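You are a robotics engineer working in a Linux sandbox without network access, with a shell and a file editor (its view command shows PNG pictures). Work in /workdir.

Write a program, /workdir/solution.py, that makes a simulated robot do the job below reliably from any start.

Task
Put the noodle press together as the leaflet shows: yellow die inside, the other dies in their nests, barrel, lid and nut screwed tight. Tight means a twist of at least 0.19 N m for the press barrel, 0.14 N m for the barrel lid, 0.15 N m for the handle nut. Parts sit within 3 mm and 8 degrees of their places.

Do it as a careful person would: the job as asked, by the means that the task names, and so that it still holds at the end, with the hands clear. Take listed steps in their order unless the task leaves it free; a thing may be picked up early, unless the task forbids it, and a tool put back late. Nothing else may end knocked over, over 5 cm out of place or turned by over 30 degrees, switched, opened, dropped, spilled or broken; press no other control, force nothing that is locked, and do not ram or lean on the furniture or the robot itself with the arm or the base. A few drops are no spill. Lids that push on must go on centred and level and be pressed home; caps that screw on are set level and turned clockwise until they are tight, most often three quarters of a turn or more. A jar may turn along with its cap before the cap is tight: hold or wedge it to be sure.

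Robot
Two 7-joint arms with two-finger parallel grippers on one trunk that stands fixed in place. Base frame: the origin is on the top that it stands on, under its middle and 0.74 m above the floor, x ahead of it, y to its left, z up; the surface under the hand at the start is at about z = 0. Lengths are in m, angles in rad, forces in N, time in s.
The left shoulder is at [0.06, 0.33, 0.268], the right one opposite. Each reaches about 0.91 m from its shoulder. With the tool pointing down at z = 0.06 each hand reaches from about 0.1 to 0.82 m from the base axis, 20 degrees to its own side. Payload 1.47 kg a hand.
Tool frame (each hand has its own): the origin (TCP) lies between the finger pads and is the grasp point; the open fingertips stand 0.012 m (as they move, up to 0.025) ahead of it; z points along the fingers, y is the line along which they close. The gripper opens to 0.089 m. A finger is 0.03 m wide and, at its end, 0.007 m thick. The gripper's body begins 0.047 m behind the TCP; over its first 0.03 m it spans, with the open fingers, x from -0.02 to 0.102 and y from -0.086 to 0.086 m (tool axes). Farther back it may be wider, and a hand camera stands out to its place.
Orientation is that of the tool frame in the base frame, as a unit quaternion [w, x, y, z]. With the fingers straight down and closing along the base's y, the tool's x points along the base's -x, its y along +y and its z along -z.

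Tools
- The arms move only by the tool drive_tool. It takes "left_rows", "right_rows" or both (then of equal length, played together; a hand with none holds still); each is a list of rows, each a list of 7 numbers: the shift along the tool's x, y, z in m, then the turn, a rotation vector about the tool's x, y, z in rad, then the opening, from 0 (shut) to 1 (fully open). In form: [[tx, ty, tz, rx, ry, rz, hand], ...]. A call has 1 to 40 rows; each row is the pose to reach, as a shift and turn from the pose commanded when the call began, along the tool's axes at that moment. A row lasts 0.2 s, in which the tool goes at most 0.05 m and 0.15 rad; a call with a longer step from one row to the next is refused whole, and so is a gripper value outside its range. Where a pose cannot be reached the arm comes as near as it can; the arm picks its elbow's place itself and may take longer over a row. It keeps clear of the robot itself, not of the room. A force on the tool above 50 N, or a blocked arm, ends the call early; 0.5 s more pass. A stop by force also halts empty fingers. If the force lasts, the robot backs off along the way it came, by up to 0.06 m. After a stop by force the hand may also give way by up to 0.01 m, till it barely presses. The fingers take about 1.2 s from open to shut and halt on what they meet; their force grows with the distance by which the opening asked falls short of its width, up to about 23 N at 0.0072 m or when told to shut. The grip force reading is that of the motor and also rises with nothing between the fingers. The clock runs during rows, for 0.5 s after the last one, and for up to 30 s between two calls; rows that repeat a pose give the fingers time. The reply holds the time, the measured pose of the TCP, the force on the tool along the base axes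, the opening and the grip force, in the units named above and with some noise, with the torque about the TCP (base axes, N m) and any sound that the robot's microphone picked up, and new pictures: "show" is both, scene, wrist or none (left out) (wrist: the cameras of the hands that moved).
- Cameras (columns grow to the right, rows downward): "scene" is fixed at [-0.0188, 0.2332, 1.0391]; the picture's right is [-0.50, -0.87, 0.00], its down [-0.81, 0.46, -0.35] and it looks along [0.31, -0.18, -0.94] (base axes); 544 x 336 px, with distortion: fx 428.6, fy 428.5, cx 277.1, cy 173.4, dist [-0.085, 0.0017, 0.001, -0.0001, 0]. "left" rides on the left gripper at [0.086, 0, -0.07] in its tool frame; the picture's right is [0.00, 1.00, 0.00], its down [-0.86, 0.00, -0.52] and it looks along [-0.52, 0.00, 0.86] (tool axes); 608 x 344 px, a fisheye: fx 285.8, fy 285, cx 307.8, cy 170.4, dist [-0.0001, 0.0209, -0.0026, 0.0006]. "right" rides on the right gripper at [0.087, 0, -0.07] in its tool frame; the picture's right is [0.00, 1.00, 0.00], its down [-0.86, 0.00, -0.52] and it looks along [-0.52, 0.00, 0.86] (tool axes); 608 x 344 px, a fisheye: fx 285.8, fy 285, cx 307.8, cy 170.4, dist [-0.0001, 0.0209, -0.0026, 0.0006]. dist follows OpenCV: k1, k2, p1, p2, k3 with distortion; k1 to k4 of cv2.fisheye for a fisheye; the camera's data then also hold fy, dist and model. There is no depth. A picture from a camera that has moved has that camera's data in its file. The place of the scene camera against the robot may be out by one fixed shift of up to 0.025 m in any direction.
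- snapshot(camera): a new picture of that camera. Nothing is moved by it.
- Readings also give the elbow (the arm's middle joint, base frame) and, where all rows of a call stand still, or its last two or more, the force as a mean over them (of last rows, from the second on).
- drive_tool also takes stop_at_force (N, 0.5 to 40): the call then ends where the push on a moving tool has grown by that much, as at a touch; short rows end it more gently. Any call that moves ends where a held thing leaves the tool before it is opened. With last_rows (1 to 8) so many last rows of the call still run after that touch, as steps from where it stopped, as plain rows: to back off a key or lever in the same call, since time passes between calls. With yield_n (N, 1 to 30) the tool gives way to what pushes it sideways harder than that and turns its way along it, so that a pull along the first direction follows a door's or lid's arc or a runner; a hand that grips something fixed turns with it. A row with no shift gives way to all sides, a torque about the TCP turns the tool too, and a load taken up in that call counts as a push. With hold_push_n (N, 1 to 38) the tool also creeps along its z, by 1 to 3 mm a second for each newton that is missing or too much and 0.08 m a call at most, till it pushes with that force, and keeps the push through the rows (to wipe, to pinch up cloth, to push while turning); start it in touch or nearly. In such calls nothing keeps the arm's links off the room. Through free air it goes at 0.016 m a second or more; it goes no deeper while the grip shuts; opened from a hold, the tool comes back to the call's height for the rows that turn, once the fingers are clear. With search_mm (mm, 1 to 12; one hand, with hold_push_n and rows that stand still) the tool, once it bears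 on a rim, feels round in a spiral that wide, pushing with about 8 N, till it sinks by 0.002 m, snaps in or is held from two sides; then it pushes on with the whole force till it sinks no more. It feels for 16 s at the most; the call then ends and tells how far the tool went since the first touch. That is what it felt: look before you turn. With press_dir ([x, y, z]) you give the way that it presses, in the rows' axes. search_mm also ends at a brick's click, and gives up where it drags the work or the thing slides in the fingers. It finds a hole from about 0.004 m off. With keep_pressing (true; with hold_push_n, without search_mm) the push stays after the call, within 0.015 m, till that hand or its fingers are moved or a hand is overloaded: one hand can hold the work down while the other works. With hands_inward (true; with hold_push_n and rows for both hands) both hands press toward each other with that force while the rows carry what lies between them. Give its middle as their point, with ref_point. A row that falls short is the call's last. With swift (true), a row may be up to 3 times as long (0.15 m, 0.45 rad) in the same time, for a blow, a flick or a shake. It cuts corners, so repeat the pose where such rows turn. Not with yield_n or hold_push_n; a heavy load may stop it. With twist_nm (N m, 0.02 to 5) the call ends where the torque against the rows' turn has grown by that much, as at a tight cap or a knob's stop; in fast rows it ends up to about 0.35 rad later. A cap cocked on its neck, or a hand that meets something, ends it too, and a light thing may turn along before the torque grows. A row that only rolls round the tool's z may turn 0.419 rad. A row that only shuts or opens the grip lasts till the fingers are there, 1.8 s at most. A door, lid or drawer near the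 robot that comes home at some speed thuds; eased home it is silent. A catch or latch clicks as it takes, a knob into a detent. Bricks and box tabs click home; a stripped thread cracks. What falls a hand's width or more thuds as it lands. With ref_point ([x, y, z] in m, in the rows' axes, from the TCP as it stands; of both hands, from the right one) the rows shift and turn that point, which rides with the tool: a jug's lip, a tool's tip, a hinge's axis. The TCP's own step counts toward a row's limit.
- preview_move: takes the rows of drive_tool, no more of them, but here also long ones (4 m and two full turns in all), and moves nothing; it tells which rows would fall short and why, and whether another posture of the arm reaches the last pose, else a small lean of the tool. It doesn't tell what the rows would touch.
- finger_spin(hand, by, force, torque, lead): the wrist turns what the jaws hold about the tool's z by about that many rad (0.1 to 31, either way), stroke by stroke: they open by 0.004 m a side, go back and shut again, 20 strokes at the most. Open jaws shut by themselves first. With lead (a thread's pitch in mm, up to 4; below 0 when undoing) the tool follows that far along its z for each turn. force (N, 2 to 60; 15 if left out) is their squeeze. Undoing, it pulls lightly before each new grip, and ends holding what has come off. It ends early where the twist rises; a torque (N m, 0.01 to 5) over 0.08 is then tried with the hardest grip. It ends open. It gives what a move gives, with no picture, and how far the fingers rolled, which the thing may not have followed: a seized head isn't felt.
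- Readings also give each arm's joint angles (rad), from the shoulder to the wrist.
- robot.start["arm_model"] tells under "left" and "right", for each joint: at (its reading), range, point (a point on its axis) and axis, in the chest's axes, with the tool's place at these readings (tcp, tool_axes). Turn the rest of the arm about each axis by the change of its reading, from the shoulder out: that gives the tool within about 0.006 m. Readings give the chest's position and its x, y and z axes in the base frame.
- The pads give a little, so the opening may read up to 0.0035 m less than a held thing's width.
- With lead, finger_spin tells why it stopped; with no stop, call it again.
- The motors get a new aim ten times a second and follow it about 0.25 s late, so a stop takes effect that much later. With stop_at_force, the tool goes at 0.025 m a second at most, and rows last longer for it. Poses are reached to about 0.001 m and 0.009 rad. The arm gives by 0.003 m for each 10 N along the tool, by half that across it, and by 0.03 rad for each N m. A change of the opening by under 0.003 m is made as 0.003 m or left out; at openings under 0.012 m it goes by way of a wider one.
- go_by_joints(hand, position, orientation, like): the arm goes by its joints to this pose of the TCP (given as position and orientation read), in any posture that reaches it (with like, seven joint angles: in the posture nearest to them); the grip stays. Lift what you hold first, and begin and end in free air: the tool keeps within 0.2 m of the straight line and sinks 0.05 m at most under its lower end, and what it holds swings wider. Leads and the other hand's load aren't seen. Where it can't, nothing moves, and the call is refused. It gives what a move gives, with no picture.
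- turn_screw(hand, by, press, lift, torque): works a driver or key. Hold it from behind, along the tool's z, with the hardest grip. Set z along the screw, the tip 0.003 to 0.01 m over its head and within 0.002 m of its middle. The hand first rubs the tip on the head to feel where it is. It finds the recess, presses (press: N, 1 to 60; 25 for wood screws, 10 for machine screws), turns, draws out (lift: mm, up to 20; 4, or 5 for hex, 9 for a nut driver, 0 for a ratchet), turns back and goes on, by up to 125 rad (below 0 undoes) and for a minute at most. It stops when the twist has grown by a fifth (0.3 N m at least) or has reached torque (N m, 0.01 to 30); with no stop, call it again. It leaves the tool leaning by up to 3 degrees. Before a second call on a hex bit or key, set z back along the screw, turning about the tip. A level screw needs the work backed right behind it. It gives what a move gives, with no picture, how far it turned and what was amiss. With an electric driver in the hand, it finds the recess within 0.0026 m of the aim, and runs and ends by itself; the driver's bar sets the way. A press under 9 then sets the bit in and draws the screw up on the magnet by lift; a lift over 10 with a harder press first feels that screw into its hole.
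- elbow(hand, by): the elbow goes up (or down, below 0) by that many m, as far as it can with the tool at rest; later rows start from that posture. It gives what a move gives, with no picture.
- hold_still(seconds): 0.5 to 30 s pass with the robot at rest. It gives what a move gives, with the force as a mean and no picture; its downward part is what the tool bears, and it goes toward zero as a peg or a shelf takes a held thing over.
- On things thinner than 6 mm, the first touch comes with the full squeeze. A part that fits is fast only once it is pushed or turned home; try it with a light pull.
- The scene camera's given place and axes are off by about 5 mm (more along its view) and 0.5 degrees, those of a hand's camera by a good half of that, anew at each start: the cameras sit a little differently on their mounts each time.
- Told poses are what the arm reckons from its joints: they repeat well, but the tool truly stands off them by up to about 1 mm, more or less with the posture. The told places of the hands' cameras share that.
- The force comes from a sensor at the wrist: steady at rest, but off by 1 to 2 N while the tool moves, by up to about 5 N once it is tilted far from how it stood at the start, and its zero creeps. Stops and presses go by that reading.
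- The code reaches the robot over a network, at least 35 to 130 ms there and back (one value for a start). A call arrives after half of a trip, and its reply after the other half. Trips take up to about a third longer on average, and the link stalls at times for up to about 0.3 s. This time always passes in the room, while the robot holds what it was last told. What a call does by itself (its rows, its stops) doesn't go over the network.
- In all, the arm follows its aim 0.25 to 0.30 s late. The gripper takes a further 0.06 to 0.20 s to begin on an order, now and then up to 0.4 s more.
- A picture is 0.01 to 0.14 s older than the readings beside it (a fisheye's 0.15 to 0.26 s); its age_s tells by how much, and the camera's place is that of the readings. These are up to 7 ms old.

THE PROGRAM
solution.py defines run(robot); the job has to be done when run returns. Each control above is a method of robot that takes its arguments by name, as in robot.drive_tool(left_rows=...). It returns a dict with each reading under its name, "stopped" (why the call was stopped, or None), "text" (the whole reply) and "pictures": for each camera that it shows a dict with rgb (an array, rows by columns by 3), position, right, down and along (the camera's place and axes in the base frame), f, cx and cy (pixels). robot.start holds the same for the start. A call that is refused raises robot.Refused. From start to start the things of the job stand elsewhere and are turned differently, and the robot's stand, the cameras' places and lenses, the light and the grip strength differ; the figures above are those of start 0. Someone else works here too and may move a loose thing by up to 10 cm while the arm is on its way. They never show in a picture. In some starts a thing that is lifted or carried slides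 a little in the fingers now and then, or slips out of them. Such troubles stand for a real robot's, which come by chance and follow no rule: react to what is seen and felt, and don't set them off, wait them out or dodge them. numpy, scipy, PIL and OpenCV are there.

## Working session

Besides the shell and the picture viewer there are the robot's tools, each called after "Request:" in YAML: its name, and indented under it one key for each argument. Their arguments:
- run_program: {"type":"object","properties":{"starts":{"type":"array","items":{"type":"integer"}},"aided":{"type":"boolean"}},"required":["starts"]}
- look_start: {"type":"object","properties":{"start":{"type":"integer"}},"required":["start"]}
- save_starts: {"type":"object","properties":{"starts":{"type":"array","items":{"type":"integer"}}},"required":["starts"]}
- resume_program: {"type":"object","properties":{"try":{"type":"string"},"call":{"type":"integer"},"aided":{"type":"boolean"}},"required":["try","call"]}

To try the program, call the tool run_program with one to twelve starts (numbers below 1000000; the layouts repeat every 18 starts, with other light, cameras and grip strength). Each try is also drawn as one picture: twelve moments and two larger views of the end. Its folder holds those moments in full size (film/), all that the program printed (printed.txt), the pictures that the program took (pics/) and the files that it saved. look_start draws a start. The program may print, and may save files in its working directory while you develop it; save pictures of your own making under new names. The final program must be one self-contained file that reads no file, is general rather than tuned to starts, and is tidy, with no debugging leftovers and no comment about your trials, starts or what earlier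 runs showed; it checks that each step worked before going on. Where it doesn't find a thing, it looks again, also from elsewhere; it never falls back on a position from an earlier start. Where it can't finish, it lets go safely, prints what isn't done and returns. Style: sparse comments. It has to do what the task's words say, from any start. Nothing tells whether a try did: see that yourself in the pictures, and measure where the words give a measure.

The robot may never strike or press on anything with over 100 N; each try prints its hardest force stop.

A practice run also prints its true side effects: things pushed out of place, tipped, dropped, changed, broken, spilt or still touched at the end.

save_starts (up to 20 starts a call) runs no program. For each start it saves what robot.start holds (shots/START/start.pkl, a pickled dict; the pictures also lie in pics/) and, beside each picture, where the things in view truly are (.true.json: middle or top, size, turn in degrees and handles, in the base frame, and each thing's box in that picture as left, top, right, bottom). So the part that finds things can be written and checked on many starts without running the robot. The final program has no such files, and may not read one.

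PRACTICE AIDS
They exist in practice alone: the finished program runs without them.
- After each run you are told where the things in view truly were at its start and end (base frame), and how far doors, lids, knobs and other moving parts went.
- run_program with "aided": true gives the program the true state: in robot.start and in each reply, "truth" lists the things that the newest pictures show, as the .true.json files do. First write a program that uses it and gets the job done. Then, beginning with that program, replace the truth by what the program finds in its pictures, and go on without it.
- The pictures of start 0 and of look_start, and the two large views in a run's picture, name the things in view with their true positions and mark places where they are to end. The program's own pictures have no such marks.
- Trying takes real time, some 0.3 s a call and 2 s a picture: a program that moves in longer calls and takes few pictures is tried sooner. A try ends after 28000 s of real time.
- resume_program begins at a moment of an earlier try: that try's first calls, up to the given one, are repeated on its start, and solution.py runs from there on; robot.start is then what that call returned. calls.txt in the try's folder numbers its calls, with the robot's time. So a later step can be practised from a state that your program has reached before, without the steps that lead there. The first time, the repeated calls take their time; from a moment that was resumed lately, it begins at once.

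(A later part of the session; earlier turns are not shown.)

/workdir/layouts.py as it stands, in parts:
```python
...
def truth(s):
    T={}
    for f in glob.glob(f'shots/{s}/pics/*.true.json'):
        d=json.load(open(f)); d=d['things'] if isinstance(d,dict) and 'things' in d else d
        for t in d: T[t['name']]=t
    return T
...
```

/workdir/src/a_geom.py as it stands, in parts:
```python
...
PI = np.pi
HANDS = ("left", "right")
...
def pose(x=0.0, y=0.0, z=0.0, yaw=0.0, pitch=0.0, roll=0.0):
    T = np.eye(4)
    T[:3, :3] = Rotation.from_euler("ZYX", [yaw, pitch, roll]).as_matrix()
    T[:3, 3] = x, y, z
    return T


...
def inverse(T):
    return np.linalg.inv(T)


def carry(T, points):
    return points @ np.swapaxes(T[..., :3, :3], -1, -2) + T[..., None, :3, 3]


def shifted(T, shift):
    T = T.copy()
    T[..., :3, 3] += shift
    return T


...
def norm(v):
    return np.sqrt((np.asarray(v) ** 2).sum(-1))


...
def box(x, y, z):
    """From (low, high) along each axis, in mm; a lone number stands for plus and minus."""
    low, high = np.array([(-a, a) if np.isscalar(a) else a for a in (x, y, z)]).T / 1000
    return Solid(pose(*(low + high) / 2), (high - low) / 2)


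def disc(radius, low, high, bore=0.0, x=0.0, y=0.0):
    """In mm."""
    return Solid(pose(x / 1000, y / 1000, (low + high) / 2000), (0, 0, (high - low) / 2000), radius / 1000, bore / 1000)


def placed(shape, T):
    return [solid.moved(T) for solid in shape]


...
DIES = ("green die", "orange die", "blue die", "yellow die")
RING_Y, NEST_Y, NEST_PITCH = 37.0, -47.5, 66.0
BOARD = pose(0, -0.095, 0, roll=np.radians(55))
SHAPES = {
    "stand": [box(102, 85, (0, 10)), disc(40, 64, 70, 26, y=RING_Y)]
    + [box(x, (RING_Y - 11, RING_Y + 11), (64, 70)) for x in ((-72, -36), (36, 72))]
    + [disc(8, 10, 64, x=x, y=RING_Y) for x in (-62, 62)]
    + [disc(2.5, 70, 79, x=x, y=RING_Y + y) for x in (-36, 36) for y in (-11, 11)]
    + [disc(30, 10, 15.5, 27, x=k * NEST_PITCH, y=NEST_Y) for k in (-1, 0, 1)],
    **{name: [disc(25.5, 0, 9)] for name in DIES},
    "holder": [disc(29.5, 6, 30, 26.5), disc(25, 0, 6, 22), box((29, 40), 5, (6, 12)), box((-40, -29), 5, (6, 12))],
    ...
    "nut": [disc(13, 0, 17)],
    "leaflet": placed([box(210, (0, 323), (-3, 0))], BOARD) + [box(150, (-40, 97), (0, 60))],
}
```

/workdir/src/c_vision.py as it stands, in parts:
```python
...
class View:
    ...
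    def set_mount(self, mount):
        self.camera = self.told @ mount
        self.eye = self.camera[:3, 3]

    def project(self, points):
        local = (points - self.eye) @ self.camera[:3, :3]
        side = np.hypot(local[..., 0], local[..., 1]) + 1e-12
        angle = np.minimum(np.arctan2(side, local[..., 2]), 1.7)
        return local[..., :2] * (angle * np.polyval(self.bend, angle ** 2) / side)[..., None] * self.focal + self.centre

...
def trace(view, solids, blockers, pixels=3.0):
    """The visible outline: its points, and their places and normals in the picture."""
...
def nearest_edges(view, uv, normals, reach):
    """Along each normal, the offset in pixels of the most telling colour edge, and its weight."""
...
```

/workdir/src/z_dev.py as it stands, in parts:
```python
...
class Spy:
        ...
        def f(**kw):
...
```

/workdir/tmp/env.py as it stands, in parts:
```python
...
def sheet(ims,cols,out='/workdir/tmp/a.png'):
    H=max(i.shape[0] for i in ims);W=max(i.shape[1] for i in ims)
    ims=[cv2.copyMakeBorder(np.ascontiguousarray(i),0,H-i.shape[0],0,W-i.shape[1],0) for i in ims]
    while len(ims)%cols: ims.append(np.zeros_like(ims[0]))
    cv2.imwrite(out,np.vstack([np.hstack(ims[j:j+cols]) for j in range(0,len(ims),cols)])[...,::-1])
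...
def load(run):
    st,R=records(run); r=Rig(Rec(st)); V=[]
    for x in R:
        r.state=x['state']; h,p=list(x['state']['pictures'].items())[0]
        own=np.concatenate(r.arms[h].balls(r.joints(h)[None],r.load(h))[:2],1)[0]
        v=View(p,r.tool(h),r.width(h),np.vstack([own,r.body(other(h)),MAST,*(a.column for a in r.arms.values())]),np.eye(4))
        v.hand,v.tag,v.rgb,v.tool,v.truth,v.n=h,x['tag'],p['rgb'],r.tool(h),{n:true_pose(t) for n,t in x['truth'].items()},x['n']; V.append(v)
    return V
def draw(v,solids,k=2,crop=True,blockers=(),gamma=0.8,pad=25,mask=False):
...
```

View /workdir/tmp/a.png

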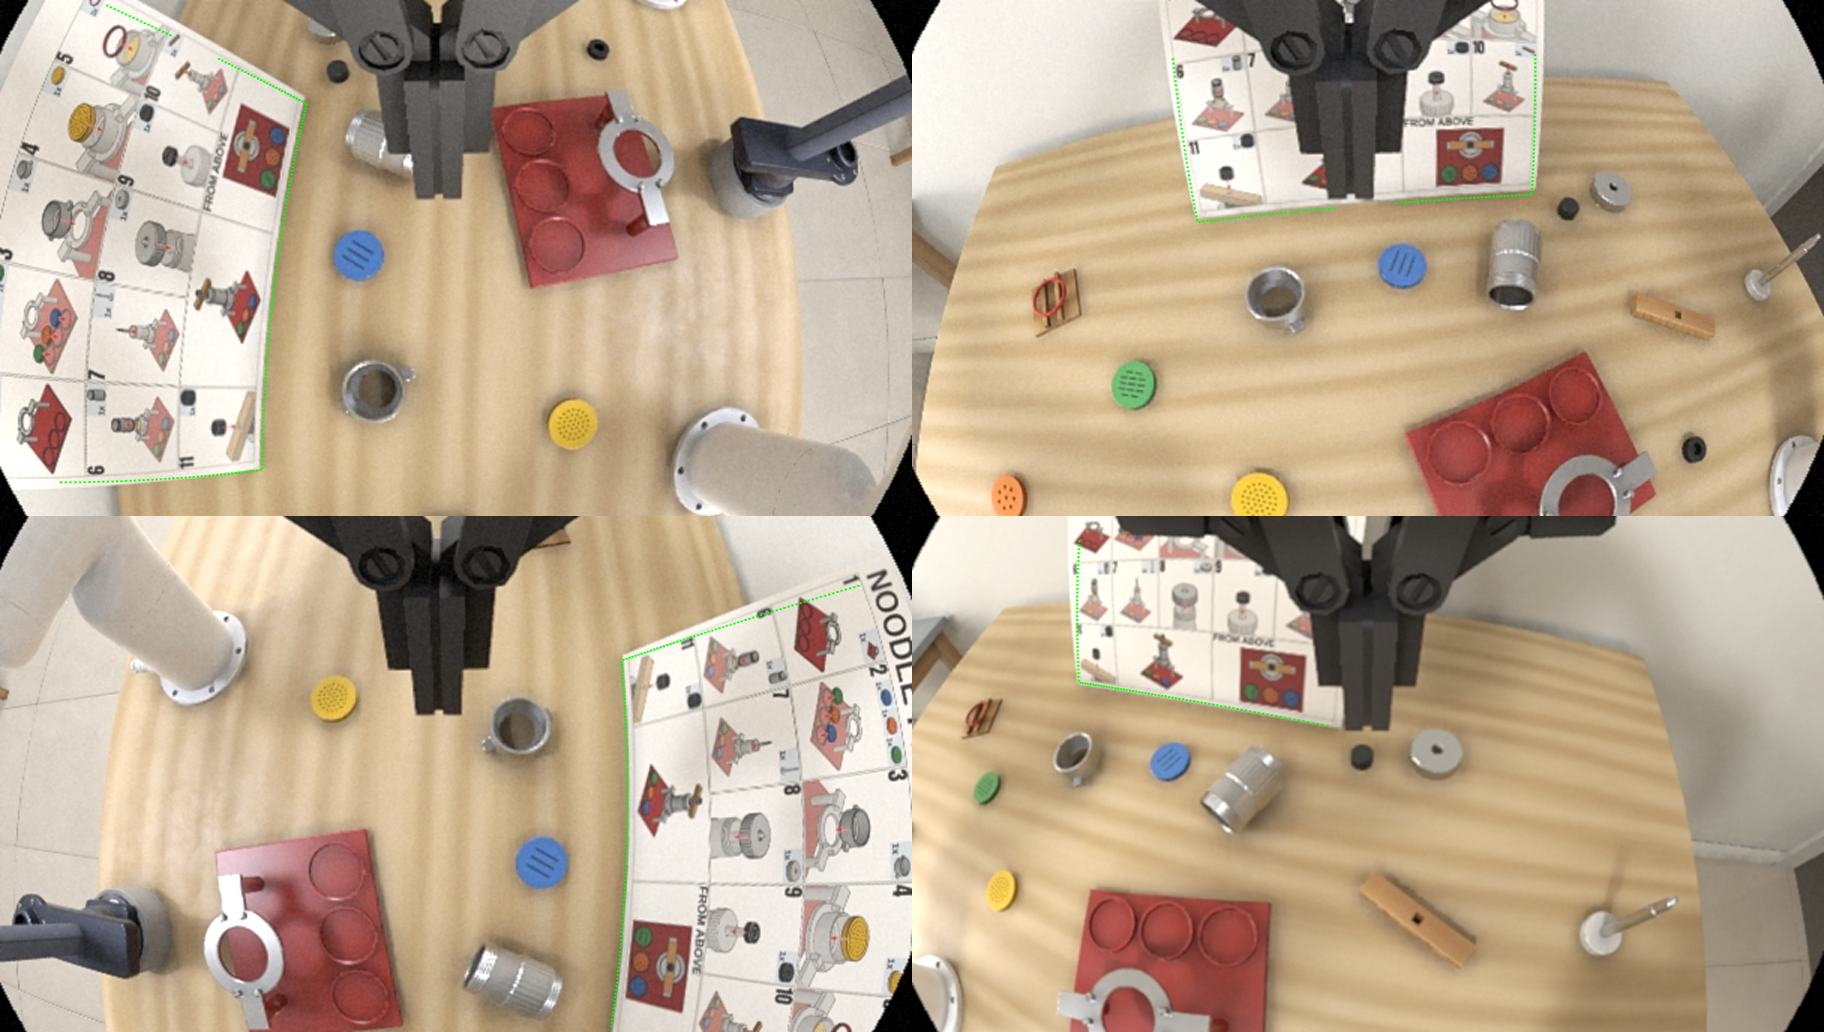

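```bash
cd /workdir && sed -i 's/^BOARD = .*/BOARD = pose(0, -0.095, 0, roll=np.radians(63))/; s/box(210, (0, 323), (-3, 0))/box(210, (0, 297), (-3, 0))/' src/a_geom.py && cat > tmp/cal.py <<'E'
def calibrated(run):
    V=load(run); M={}
    T=[v for v in V if v.tag=='survey'][-1].truth['stand']
    for h in HANDS:
        vs=[v for v in V if v.hand==h and v.tag=='calib']
        T2,s,M[h]=fit(SHAPES['stand'],T,vs,(0.01,0.01,0.0005,0.002,0.002,0.05),reaches=(8,5,3,2,1.5),mount=np.eye(4))
        for v in V:
            if v.hand==h: v.set_mount(M[h]); v.stand=T2
    return V,M
E
cat > tmp/t8.py <<'E'
exec(open('tmp/env.py').read()); exec(open('tmp/cal.py').read())
ims=[]
for run in sys.argv[1:]:
  V,M=calibrated(run)
  for v in V:
    if v.tag in SHAPES and v.tag not in DIES[1:]:
        n=v.tag; T=v.truth[n]
        uv=v.project(carry(T,np.array([[0,0,{'plunger':0.09,'barrel':0.04}.get(n,0.01)]])))[0]
        R={'plunger':110,'barrel':90,'handle':110,'nut':40,'buffer ring':40}.get(n,70); k=440/(2*R)
        im=(255*np.clip(v.rgb/np.percentile(v.rgb,99),0,1)**0.7).astype(np.uint8)
        A=np.array([[-k,0,220+k*uv[0]],[0,-k,220+k*uv[1]]]); ims.append(cv2.warpAffine(im,A,(440,440),flags=cv2.INTER_CUBIC))
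sheet(ims[:12],4)
E
python3 tmp/t8.py 022_start43 022_start52
```

```text
(no output)
```

View /workdir/tmp/a.png

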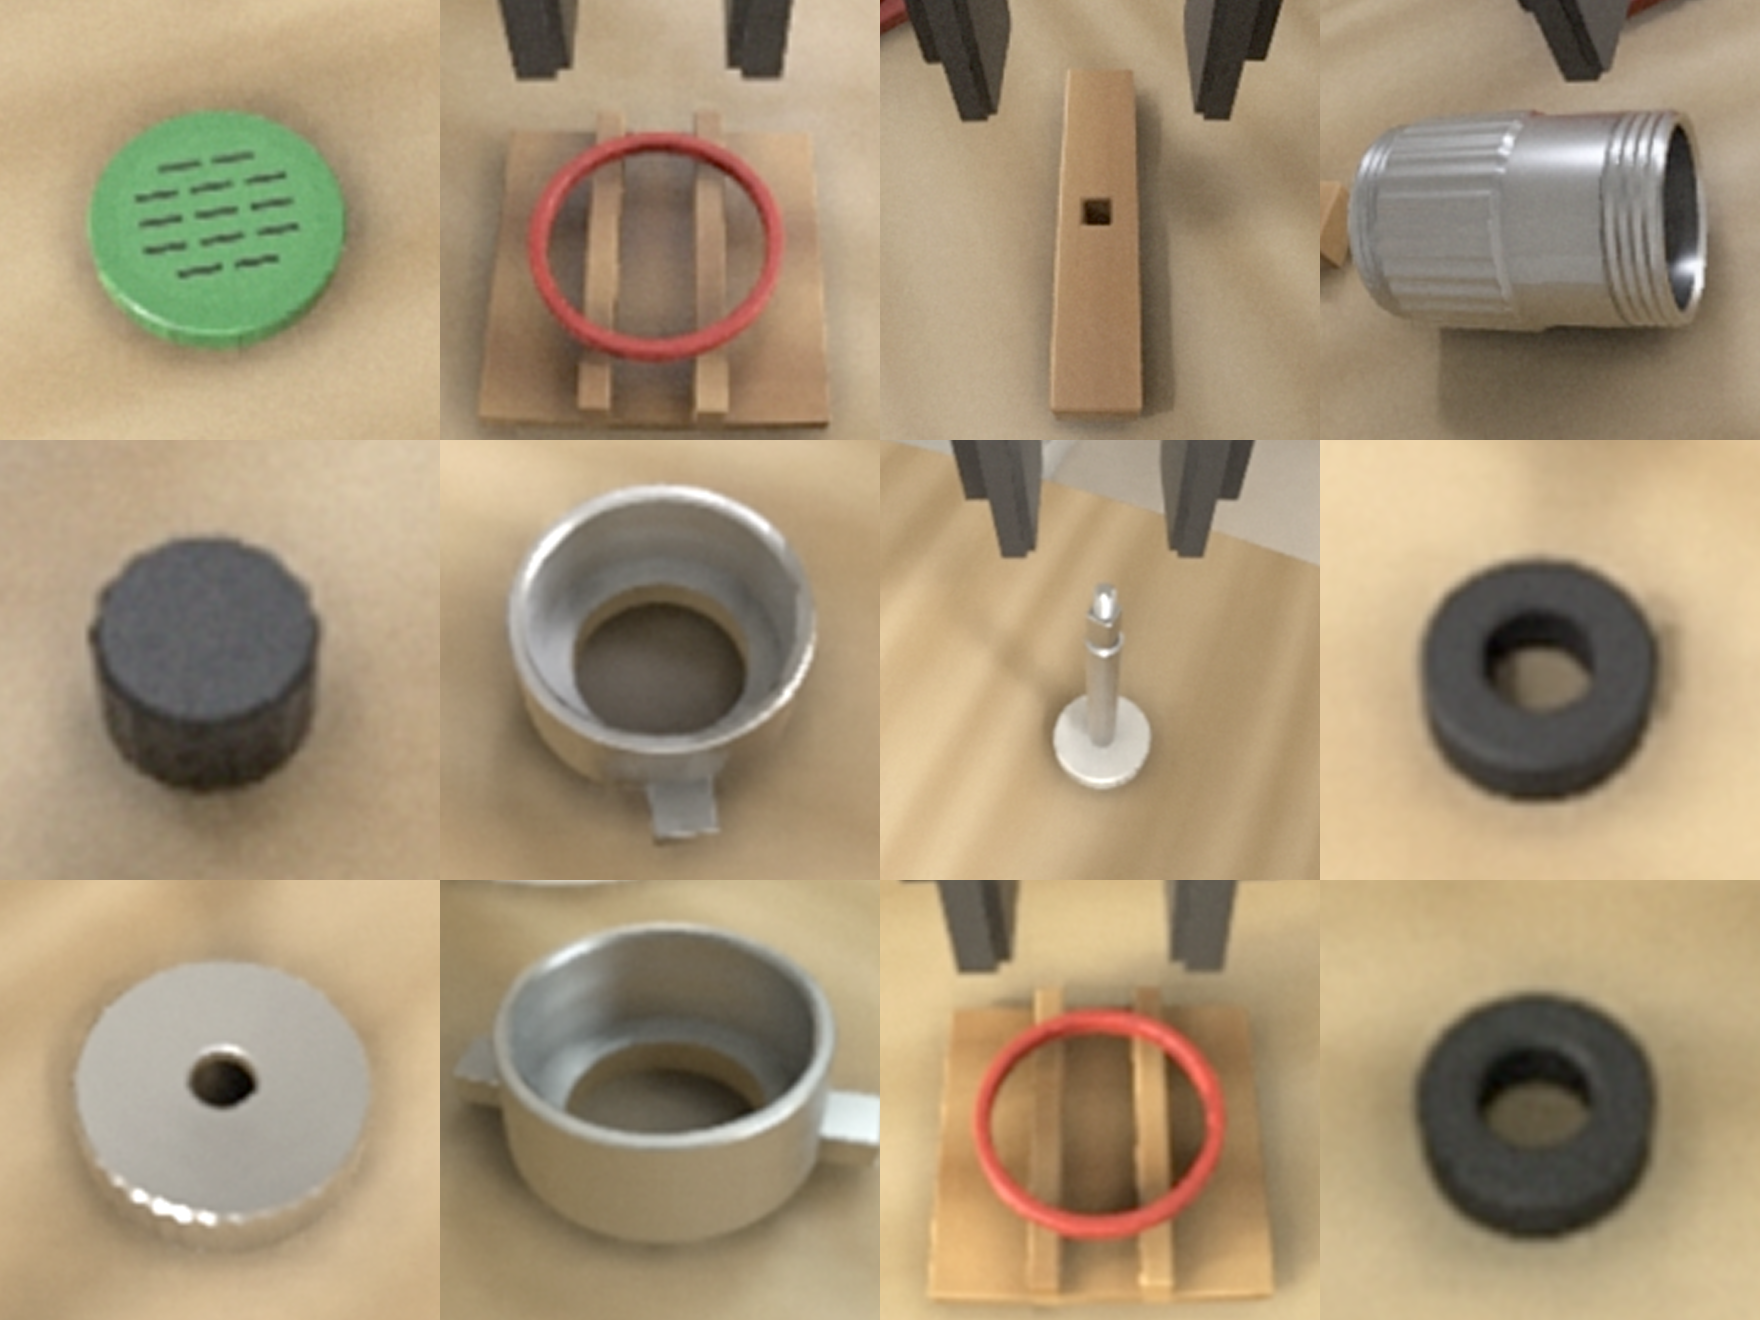

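```bash
cd /workdir && cat > tmp/dims.py <<'E'
exec(open('tmp/env.py').read()); exec(open('tmp/cal.py').read())
RUNS=['019_start3','020_start21','020_start18','020_start2','020_start10']+[f'022_start{k}' for k in(37,40,41,42,43,52,53)]
def relocal(s,s2,P):
    L=carry(inverse(s.frame),P)
    if s.radius:
        r=norm(L[:,:2]); k=np.where(np.abs(r-s.radius)<np.abs(r-s.bore),s2.radius/s.radius,s2.bore/max(s.bore,1e-9))
        L=np.c_[L[:,:2]*k[:,None],L[:,2]*s2.half[2]/s.half[2]]
    else: L=L*s2.half/s.half
    return carry(s2.frame,L)
def refine(f,p0,groups,prior=1.0,leeway=(0.003,0.003,1e-6,1e-6,1e-6,0.05),its=(3,2,2,1.5,1.5),blk=None,mounts=False):
    """groups: list of [T, views]"""
    names=list(p0); p=np.array([p0[k] for k in names],float); P0=p.copy()
    for reach in its:
        shape=f(**dict(zip(names,p))); H=np.eye(len(p))/prior**2; g=(P0-p)/prior**2; sup=[]
        for G in groups:
            T,views=G[:2]; B=blk(G) if blk else []
            if mounts: T,s,G[2]=fit(shape,T,views,leeway,B,reaches=(reach,),mount=G[2])
            else: T,s,_=fit(shape,T,views,leeway,B,reaches=(reach,))
            G[0]=T; sup.append(s); S=placed(shape,T)
            S2=[placed(f(**dict(zip(names,p+0.01*e))),T) for e in np.eye(len(p))]
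            J=[];O=[];W=[]
            for v in views:
                for i,s in enumerate(S):
                    try: P,uv,n,_=trace(v,[s],S+B,2.0)
                    except Exception: continue
                    if not len(P): continue
                    pull=np.stack([((v.project(P+1e-5*a)-uv)*n).sum(1) for a in np.eye(3)],1)/1e-5
                    R=v.camera[:3,:3]
                    J.append(np.c_[np.stack([((relocal(s,x[i],P)-P)*pull).sum(1)/0.01 for x in S2],1),np.c_[pull,np.cross(P-T[:3,3],pull)]*leeway,np.c_[-pull@R*0.003,-np.cross(P-v.eye,pull)@R*0.006]*mounts])
                    o,w=nearest_edges(v,uv,n,int(np.ceil(reach))); O.append(o);W.append(w)
            J,O,W=np.vstack(J),np.concatenate(O),np.concatenate(W); W=W/(1+(O/(0.6*reach))**2)**2/4
            A=(J.T*W)@J; b=J.T@(W*O); k=len(p); D=np.linalg.inv(A[k:,k:]+np.eye(12))
            H+=A[:k,:k]-A[:k,k:]@D@A[k:,:k]; g+=b[:k]-A[:k,k:]@D@b[k:]
        p=p+np.linalg.solve(H,g)
    print({k:(round(x,2),round(e,2)) for k,x,e in zip(names,p.tolist(),np.sqrt(np.diag(np.linalg.inv(H))).tolist())},'support',np.round(sup,2))
    return f(**dict(zip(names,p)))
def stand(a,b,h,R,r,lo,hi,y,ax,aw,px,pr,qx,qy,qr,qh,nR,nr,nh,ny,npitch):
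    return [box(a,b,(0,h)),disc(R,lo,hi,r,y=y)]+[box(x,(y-aw,y+aw),(lo,hi)) for x in((-ax,-36),(36,ax))]+[disc(pr,h,lo,x=x,y=y) for x in(-px,px)]+[disc(qr,hi,qh,x=x,y=y+k) for x in(-qx,qx) for k in(-qy,qy)]+[disc(nR,h,nh,nr,x=k*npitch,y=ny) for k in(-1,0,1)]
if __name__=='__main__':
    D={r:calibrated(r) for r in RUNS}
    G=[[vs[0].stand,vs,M[h]] for V,M in D.values() for h in HANDS for vs in [[v for v in V if v.hand==h and v.tag=='calib']] if len(vs)>2]
    S=refine(stand,dict(a=102,b=85,h=10,R=40,r=26,lo=65,hi=70,y=37,ax=72,aw=11,px=62,pr=8,qx=36,qy=11,qr=2.5,qh=79,nR=30,nr=27,nh=15.5,ny=-47.5,npitch=66),G[::2],leeway=(0.01,0.01,0.0005,0.002,0.002,0.05),mounts=True)
    sheet([draw(v,[placed(S,g[0])],3,pad=8) for g in (G[18],G[20]) for v in g[1][:3:2]],2)
E
time python3 tmp/dims.py
```

```text
{'a': (101.77, 0.11), 'b': (84.76, 0.09), 'h': (9.53, 0.41), 'R': (41.04, 0.05), 'r': (25.58, 0.03), 'lo': (69.26, 0.41), 'hi': (69.66, 0.4), 'y': (37.04, 0.07), 'ax': (72.45, 0.09), 'aw': (11.21, 0.03), 'px': (62.08, 0.11), 'pr': (7.52, 0.07), 'qx': (36.13, 0.06), 'qy': (11.04, 0.05), 'qr': (2.48, 0.03), 'qh': (78.28, 0.43), 'nR': (29.12, 0.04), 'nr': (27.59, 0.04), 'nh': (12.76, 0.41), 'ny': (-48.44, 0.06), 'npitch': (65.31, 0.07)} support [0.62 0.62 0.55 0.42 0.56 0.58 0.53 0.6  0.63 0.58 0.59 0.45]
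real	0m41.477s
user	0m44.955s
sys	0m2.444s
```

View /workdir/tmp/a.png

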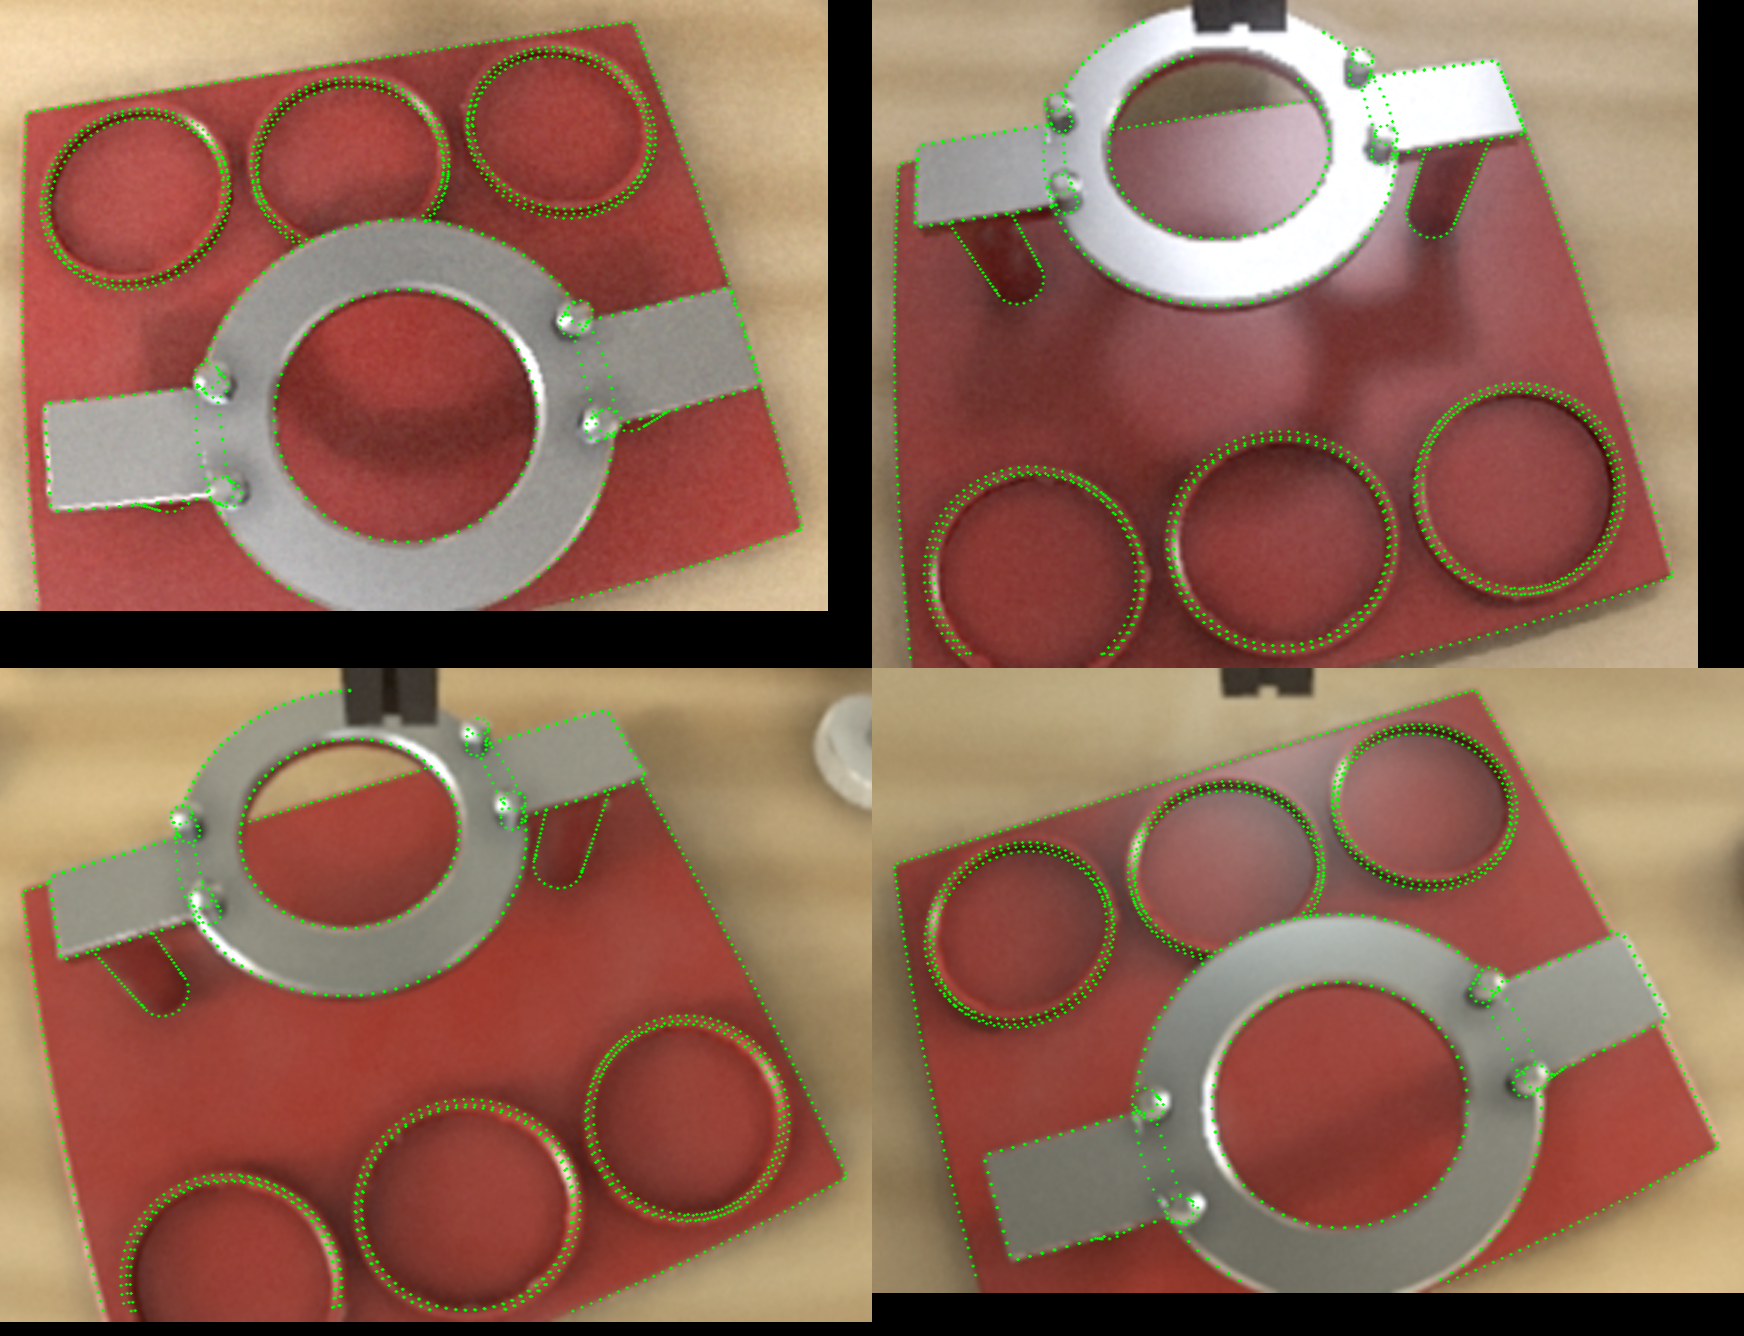

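```bash
cd /workdir && python3 - <<'E'
import re
s=open('src/a_geom.py').read()
a=s.index('    "stand": ['); b=s.index('    **{name: [disc(25.5')
s=s[:a]+'''    "stand": [box(101.8, 84.8, (0, 10)), disc(41, 69.3, 70, 25.6, y=RING_Y)]
    + [box(x, (RING_Y - 11.2, RING_Y + 11.2), (69.3, 70)) for x in ((-72.4, -39), (39, 72.4))]
    + [disc(7.5, 10, 69.3, x=x, y=RING_Y) for x in (-62, 62)]
    + [disc(2.5, 70, 78.7, x=x, y=RING_Y + y) for x in (-36, 36) for y in (-11, 11)],
'''+s[b:]
s=s.replace('37.0, -47.5, 66.0','37.0, -48.0, 65.5')
open('src/a_geom.py','w').write(s)
E
cat > tmp/dims2.py <<'E'
__name__='x'
exec(open('tmp/dims.py').read())
D={r:calibrated(r) for r in RUNS}
def groups(n,tags=None):
    out=[]
    for V,M in D.values():
        for v in V:
            if v.tag in (tags or [n]):
                T=v.truth[n if not tags or n in('rest',) else v.tag]
                if n=='barrel':
                    T=max((fit(SHAPES[n],shifted(pose(yaw=a)@shifted(T,-c),c),[v],(0.003,0.003,1e-6,1e-6,1e-6,0.1))[:2] for c in [carry(T,np.array([[0,0,0.04]]))[0]] for a in (0,PI)),key=lambda x:x[1])[0]
                out.append([T,[v]])
    return out
ims=[]
def go(n,f,p,tags=None,k=4,**kw):
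    G=groups(n,tags); print(n,end=' '); S=refine(f,p,G,**kw)
    for g in G[-3:-1]:
        im=draw(g[1][0],[placed(S,g[0])],k,pad=6); s=440/max(im.shape); ims.append(cv2.resize(np.ascontiguousarray(im),None,fx=s,fy=s,interpolation=cv2.INTER_AREA))
go('die',lambda r,lo:[disc(r,lo,9)],dict(r=25.5,lo=0),DIES)
go('holder',lambda R,r,lo,b,bz,lx,lw,l0,l1:[disc(R,lo,30,r),disc(r,0,bz,b)]+[box(x,lw,(l0,l1)) for x in((29,lx),(-lx,-29))],dict(R=29.5,r=26.5,lo=6,b=21,bz=7,lx=40,lw=6,l0=6,l1=12))
go('gasket',lambda R,r,lo:[disc(R,lo,4,r)],dict(R=25.5,r=22.6,lo=1.5))
go('rest',lambda a,h,x0,x1,l:[box(a,a,(0,h))]+[box(x,l,(h,14)) for x in((x0,x1),(-x1,-x0))],dict(a=35,h=3,x0=7.5,x1=12.5,l=34),['gasket'])
go('barrel',lambda r,R,b,z0,z1:[disc(r,0,z0,b),disc(R,z0,z1,b),disc(r,z1,80,b)],dict(r=25.5,R=27.3,b=23,z0=10,z1=44))
go('plunger',lambda R,h,r,z0,s,z1,t,z2:[disc(R,0,h),disc(r,h,z0),box(s,s,(z0,z1)),disc(t,z1,z2)],dict(R=22,h=8,r=6,z0=105,s=4,z1=121,t=3.5,z2=132))
go('lid',lambda R,r,lo:[disc(R,lo,18,r)],dict(R=29.3,r=6.6,lo=0))
go('buffer ring',lambda R,r,lo:[disc(R,lo,12,r)],dict(R=14,r=6.5,lo=0),k=8)
go('handle',lambda a,b,lo,s:[box(a,b,(lo,16)),box(s,s,(16,16.01))],dict(a=60,b=12,lo=0,s=4.6))
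go('nut',lambda R,lo:[disc(R,lo,17)],dict(R=12.8,lo=0),k=8)
G=[[vs[-1].truth['leaflet'],vs] for V,M in D.values() for vs in [[v for v in V if v.tag=='survey']]]
refine(lambda a,y,l,t:placed([box(a,(0,l),(-0.5,0))],pose(0,y/1000,0,roll=np.radians(t))),dict(a=210,y=-95,l=297,t=63),G[::3],prior=5,its=(5,3,2))
sheet(ims,5)
E
time python3 tmp/dims2.py
```

```text
die {'r': (25.54, 0.02), 'lo': (1.61, 0.17)} support [0.85 0.77 0.78 0.83 0.81 0.75 0.61 0.7  0.52 0.7  0.84 0.71 0.7  0.73 0.78 0.77 0.82 0.87 0.68 0.75 0.73 0.83 0.79 0.75 0.85 0.79 0.35 0.76 0.67
 0.86 0.65 0.79 0.93 0.85 0.81 0.77 0.84 0.69 0.73 0.73 0.74 0.81]
holder {'R': (29.45, 0.04), 'r': (26.56, 0.04), 'lo': (6.67, 0.24), 'b': (19.51, 0.08), 'bz': (7.97, 0.17), 'lx': (40.0, 0.11), 'lw': (5.99, 0.09), 'l0': (6.88, 0.38), 'l1': (13.09, 0.23)} support [0.58 0.54 0.51 0.56 0.48 0.54 0.48 0.61 0.62 0.53 0.6  0.53]
gasket {'R': (25.72, 0.04), 'r': (22.78, 0.04), 'lo': (-0.03, 0.18)} support [0.71 0.71 0.61 0.7  0.66 0.74 0.75 0.7  0.78 0.7  0.67 0.4 ]
rest {'a': (35.72, 0.07), 'h': (1.87, 0.29), 'x0': (8.24, 0.04), 'x1': (14.02, 0.05), 'l': (35.15, 0.15)} support [0.61 0.62 0.45 0.49 0.46 0.54 0.49 0.46 0.56 0.53 0.52 0.52]
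barrel {'r': (25.56, 0.05), 'R': (27.47, 0.05), 'b': (22.52, 0.07), 'z0': (10.46, 0.09), 'z1': (43.28, 0.12)} support [0.51 0.55 0.45 0.14 0.4  0.48 0.46 0.55 0.22 0.39 0.4 ]
plunger {'R': (22.27, 0.09), 'h': (9.48, 0.63), 'r': (5.95, 0.05), 'z0': (103.63, 0.45), 's': (3.94, 0.07), 'z1': (120.42, 0.39), 't': (2.9, 0.09), 'z2': (130.77, 0.42)} support [0.72 0.82 0.65 0.64 0.72 0.75 0.63 0.69 0.6  0.67]
lid {'R': (29.08, 0.05), 'r': (6.31, 0.11), 'lo': (0.65, 0.3)} support [0.6  0.43 0.62 0.5  0.54 0.58 0.59 0.48 0.43]
buffer ring {'R': (13.93, 0.05), 'r': (6.52, 0.09), 'lo': (2.12, 0.24)} support [0.73 0.84 0.7  0.61 0.81 0.71 0.72 0.69 0.82 0.78 0.7 ]
handle {'a': (59.79, 0.09), 'b': (12.01, 0.03), 'lo': (-1.0, 0.67), 's': (4.5, 0.06)} support [0.73 0.79 0.56 0.71 0.69 0.67 0.66 0.67 0.62 0.78 0.79 0.67]
nut {'R': (12.57, 0.05), 'lo': (1.48, 0.38)} support [0.22 0.8  0.7  0.67 0.64 0.84 0.64 0.73 0.75 0.78 0.84 0.86]
{'a': (210.1, 0.06), 'y': (-95.3, 1.44), 'l': (297.35, 0.29), 't': (62.11, 0.07)} support [0.58 0.67 0.65 0.61]
real	0m32.776s
user	0m29.201s
sys	0m2.617s
```

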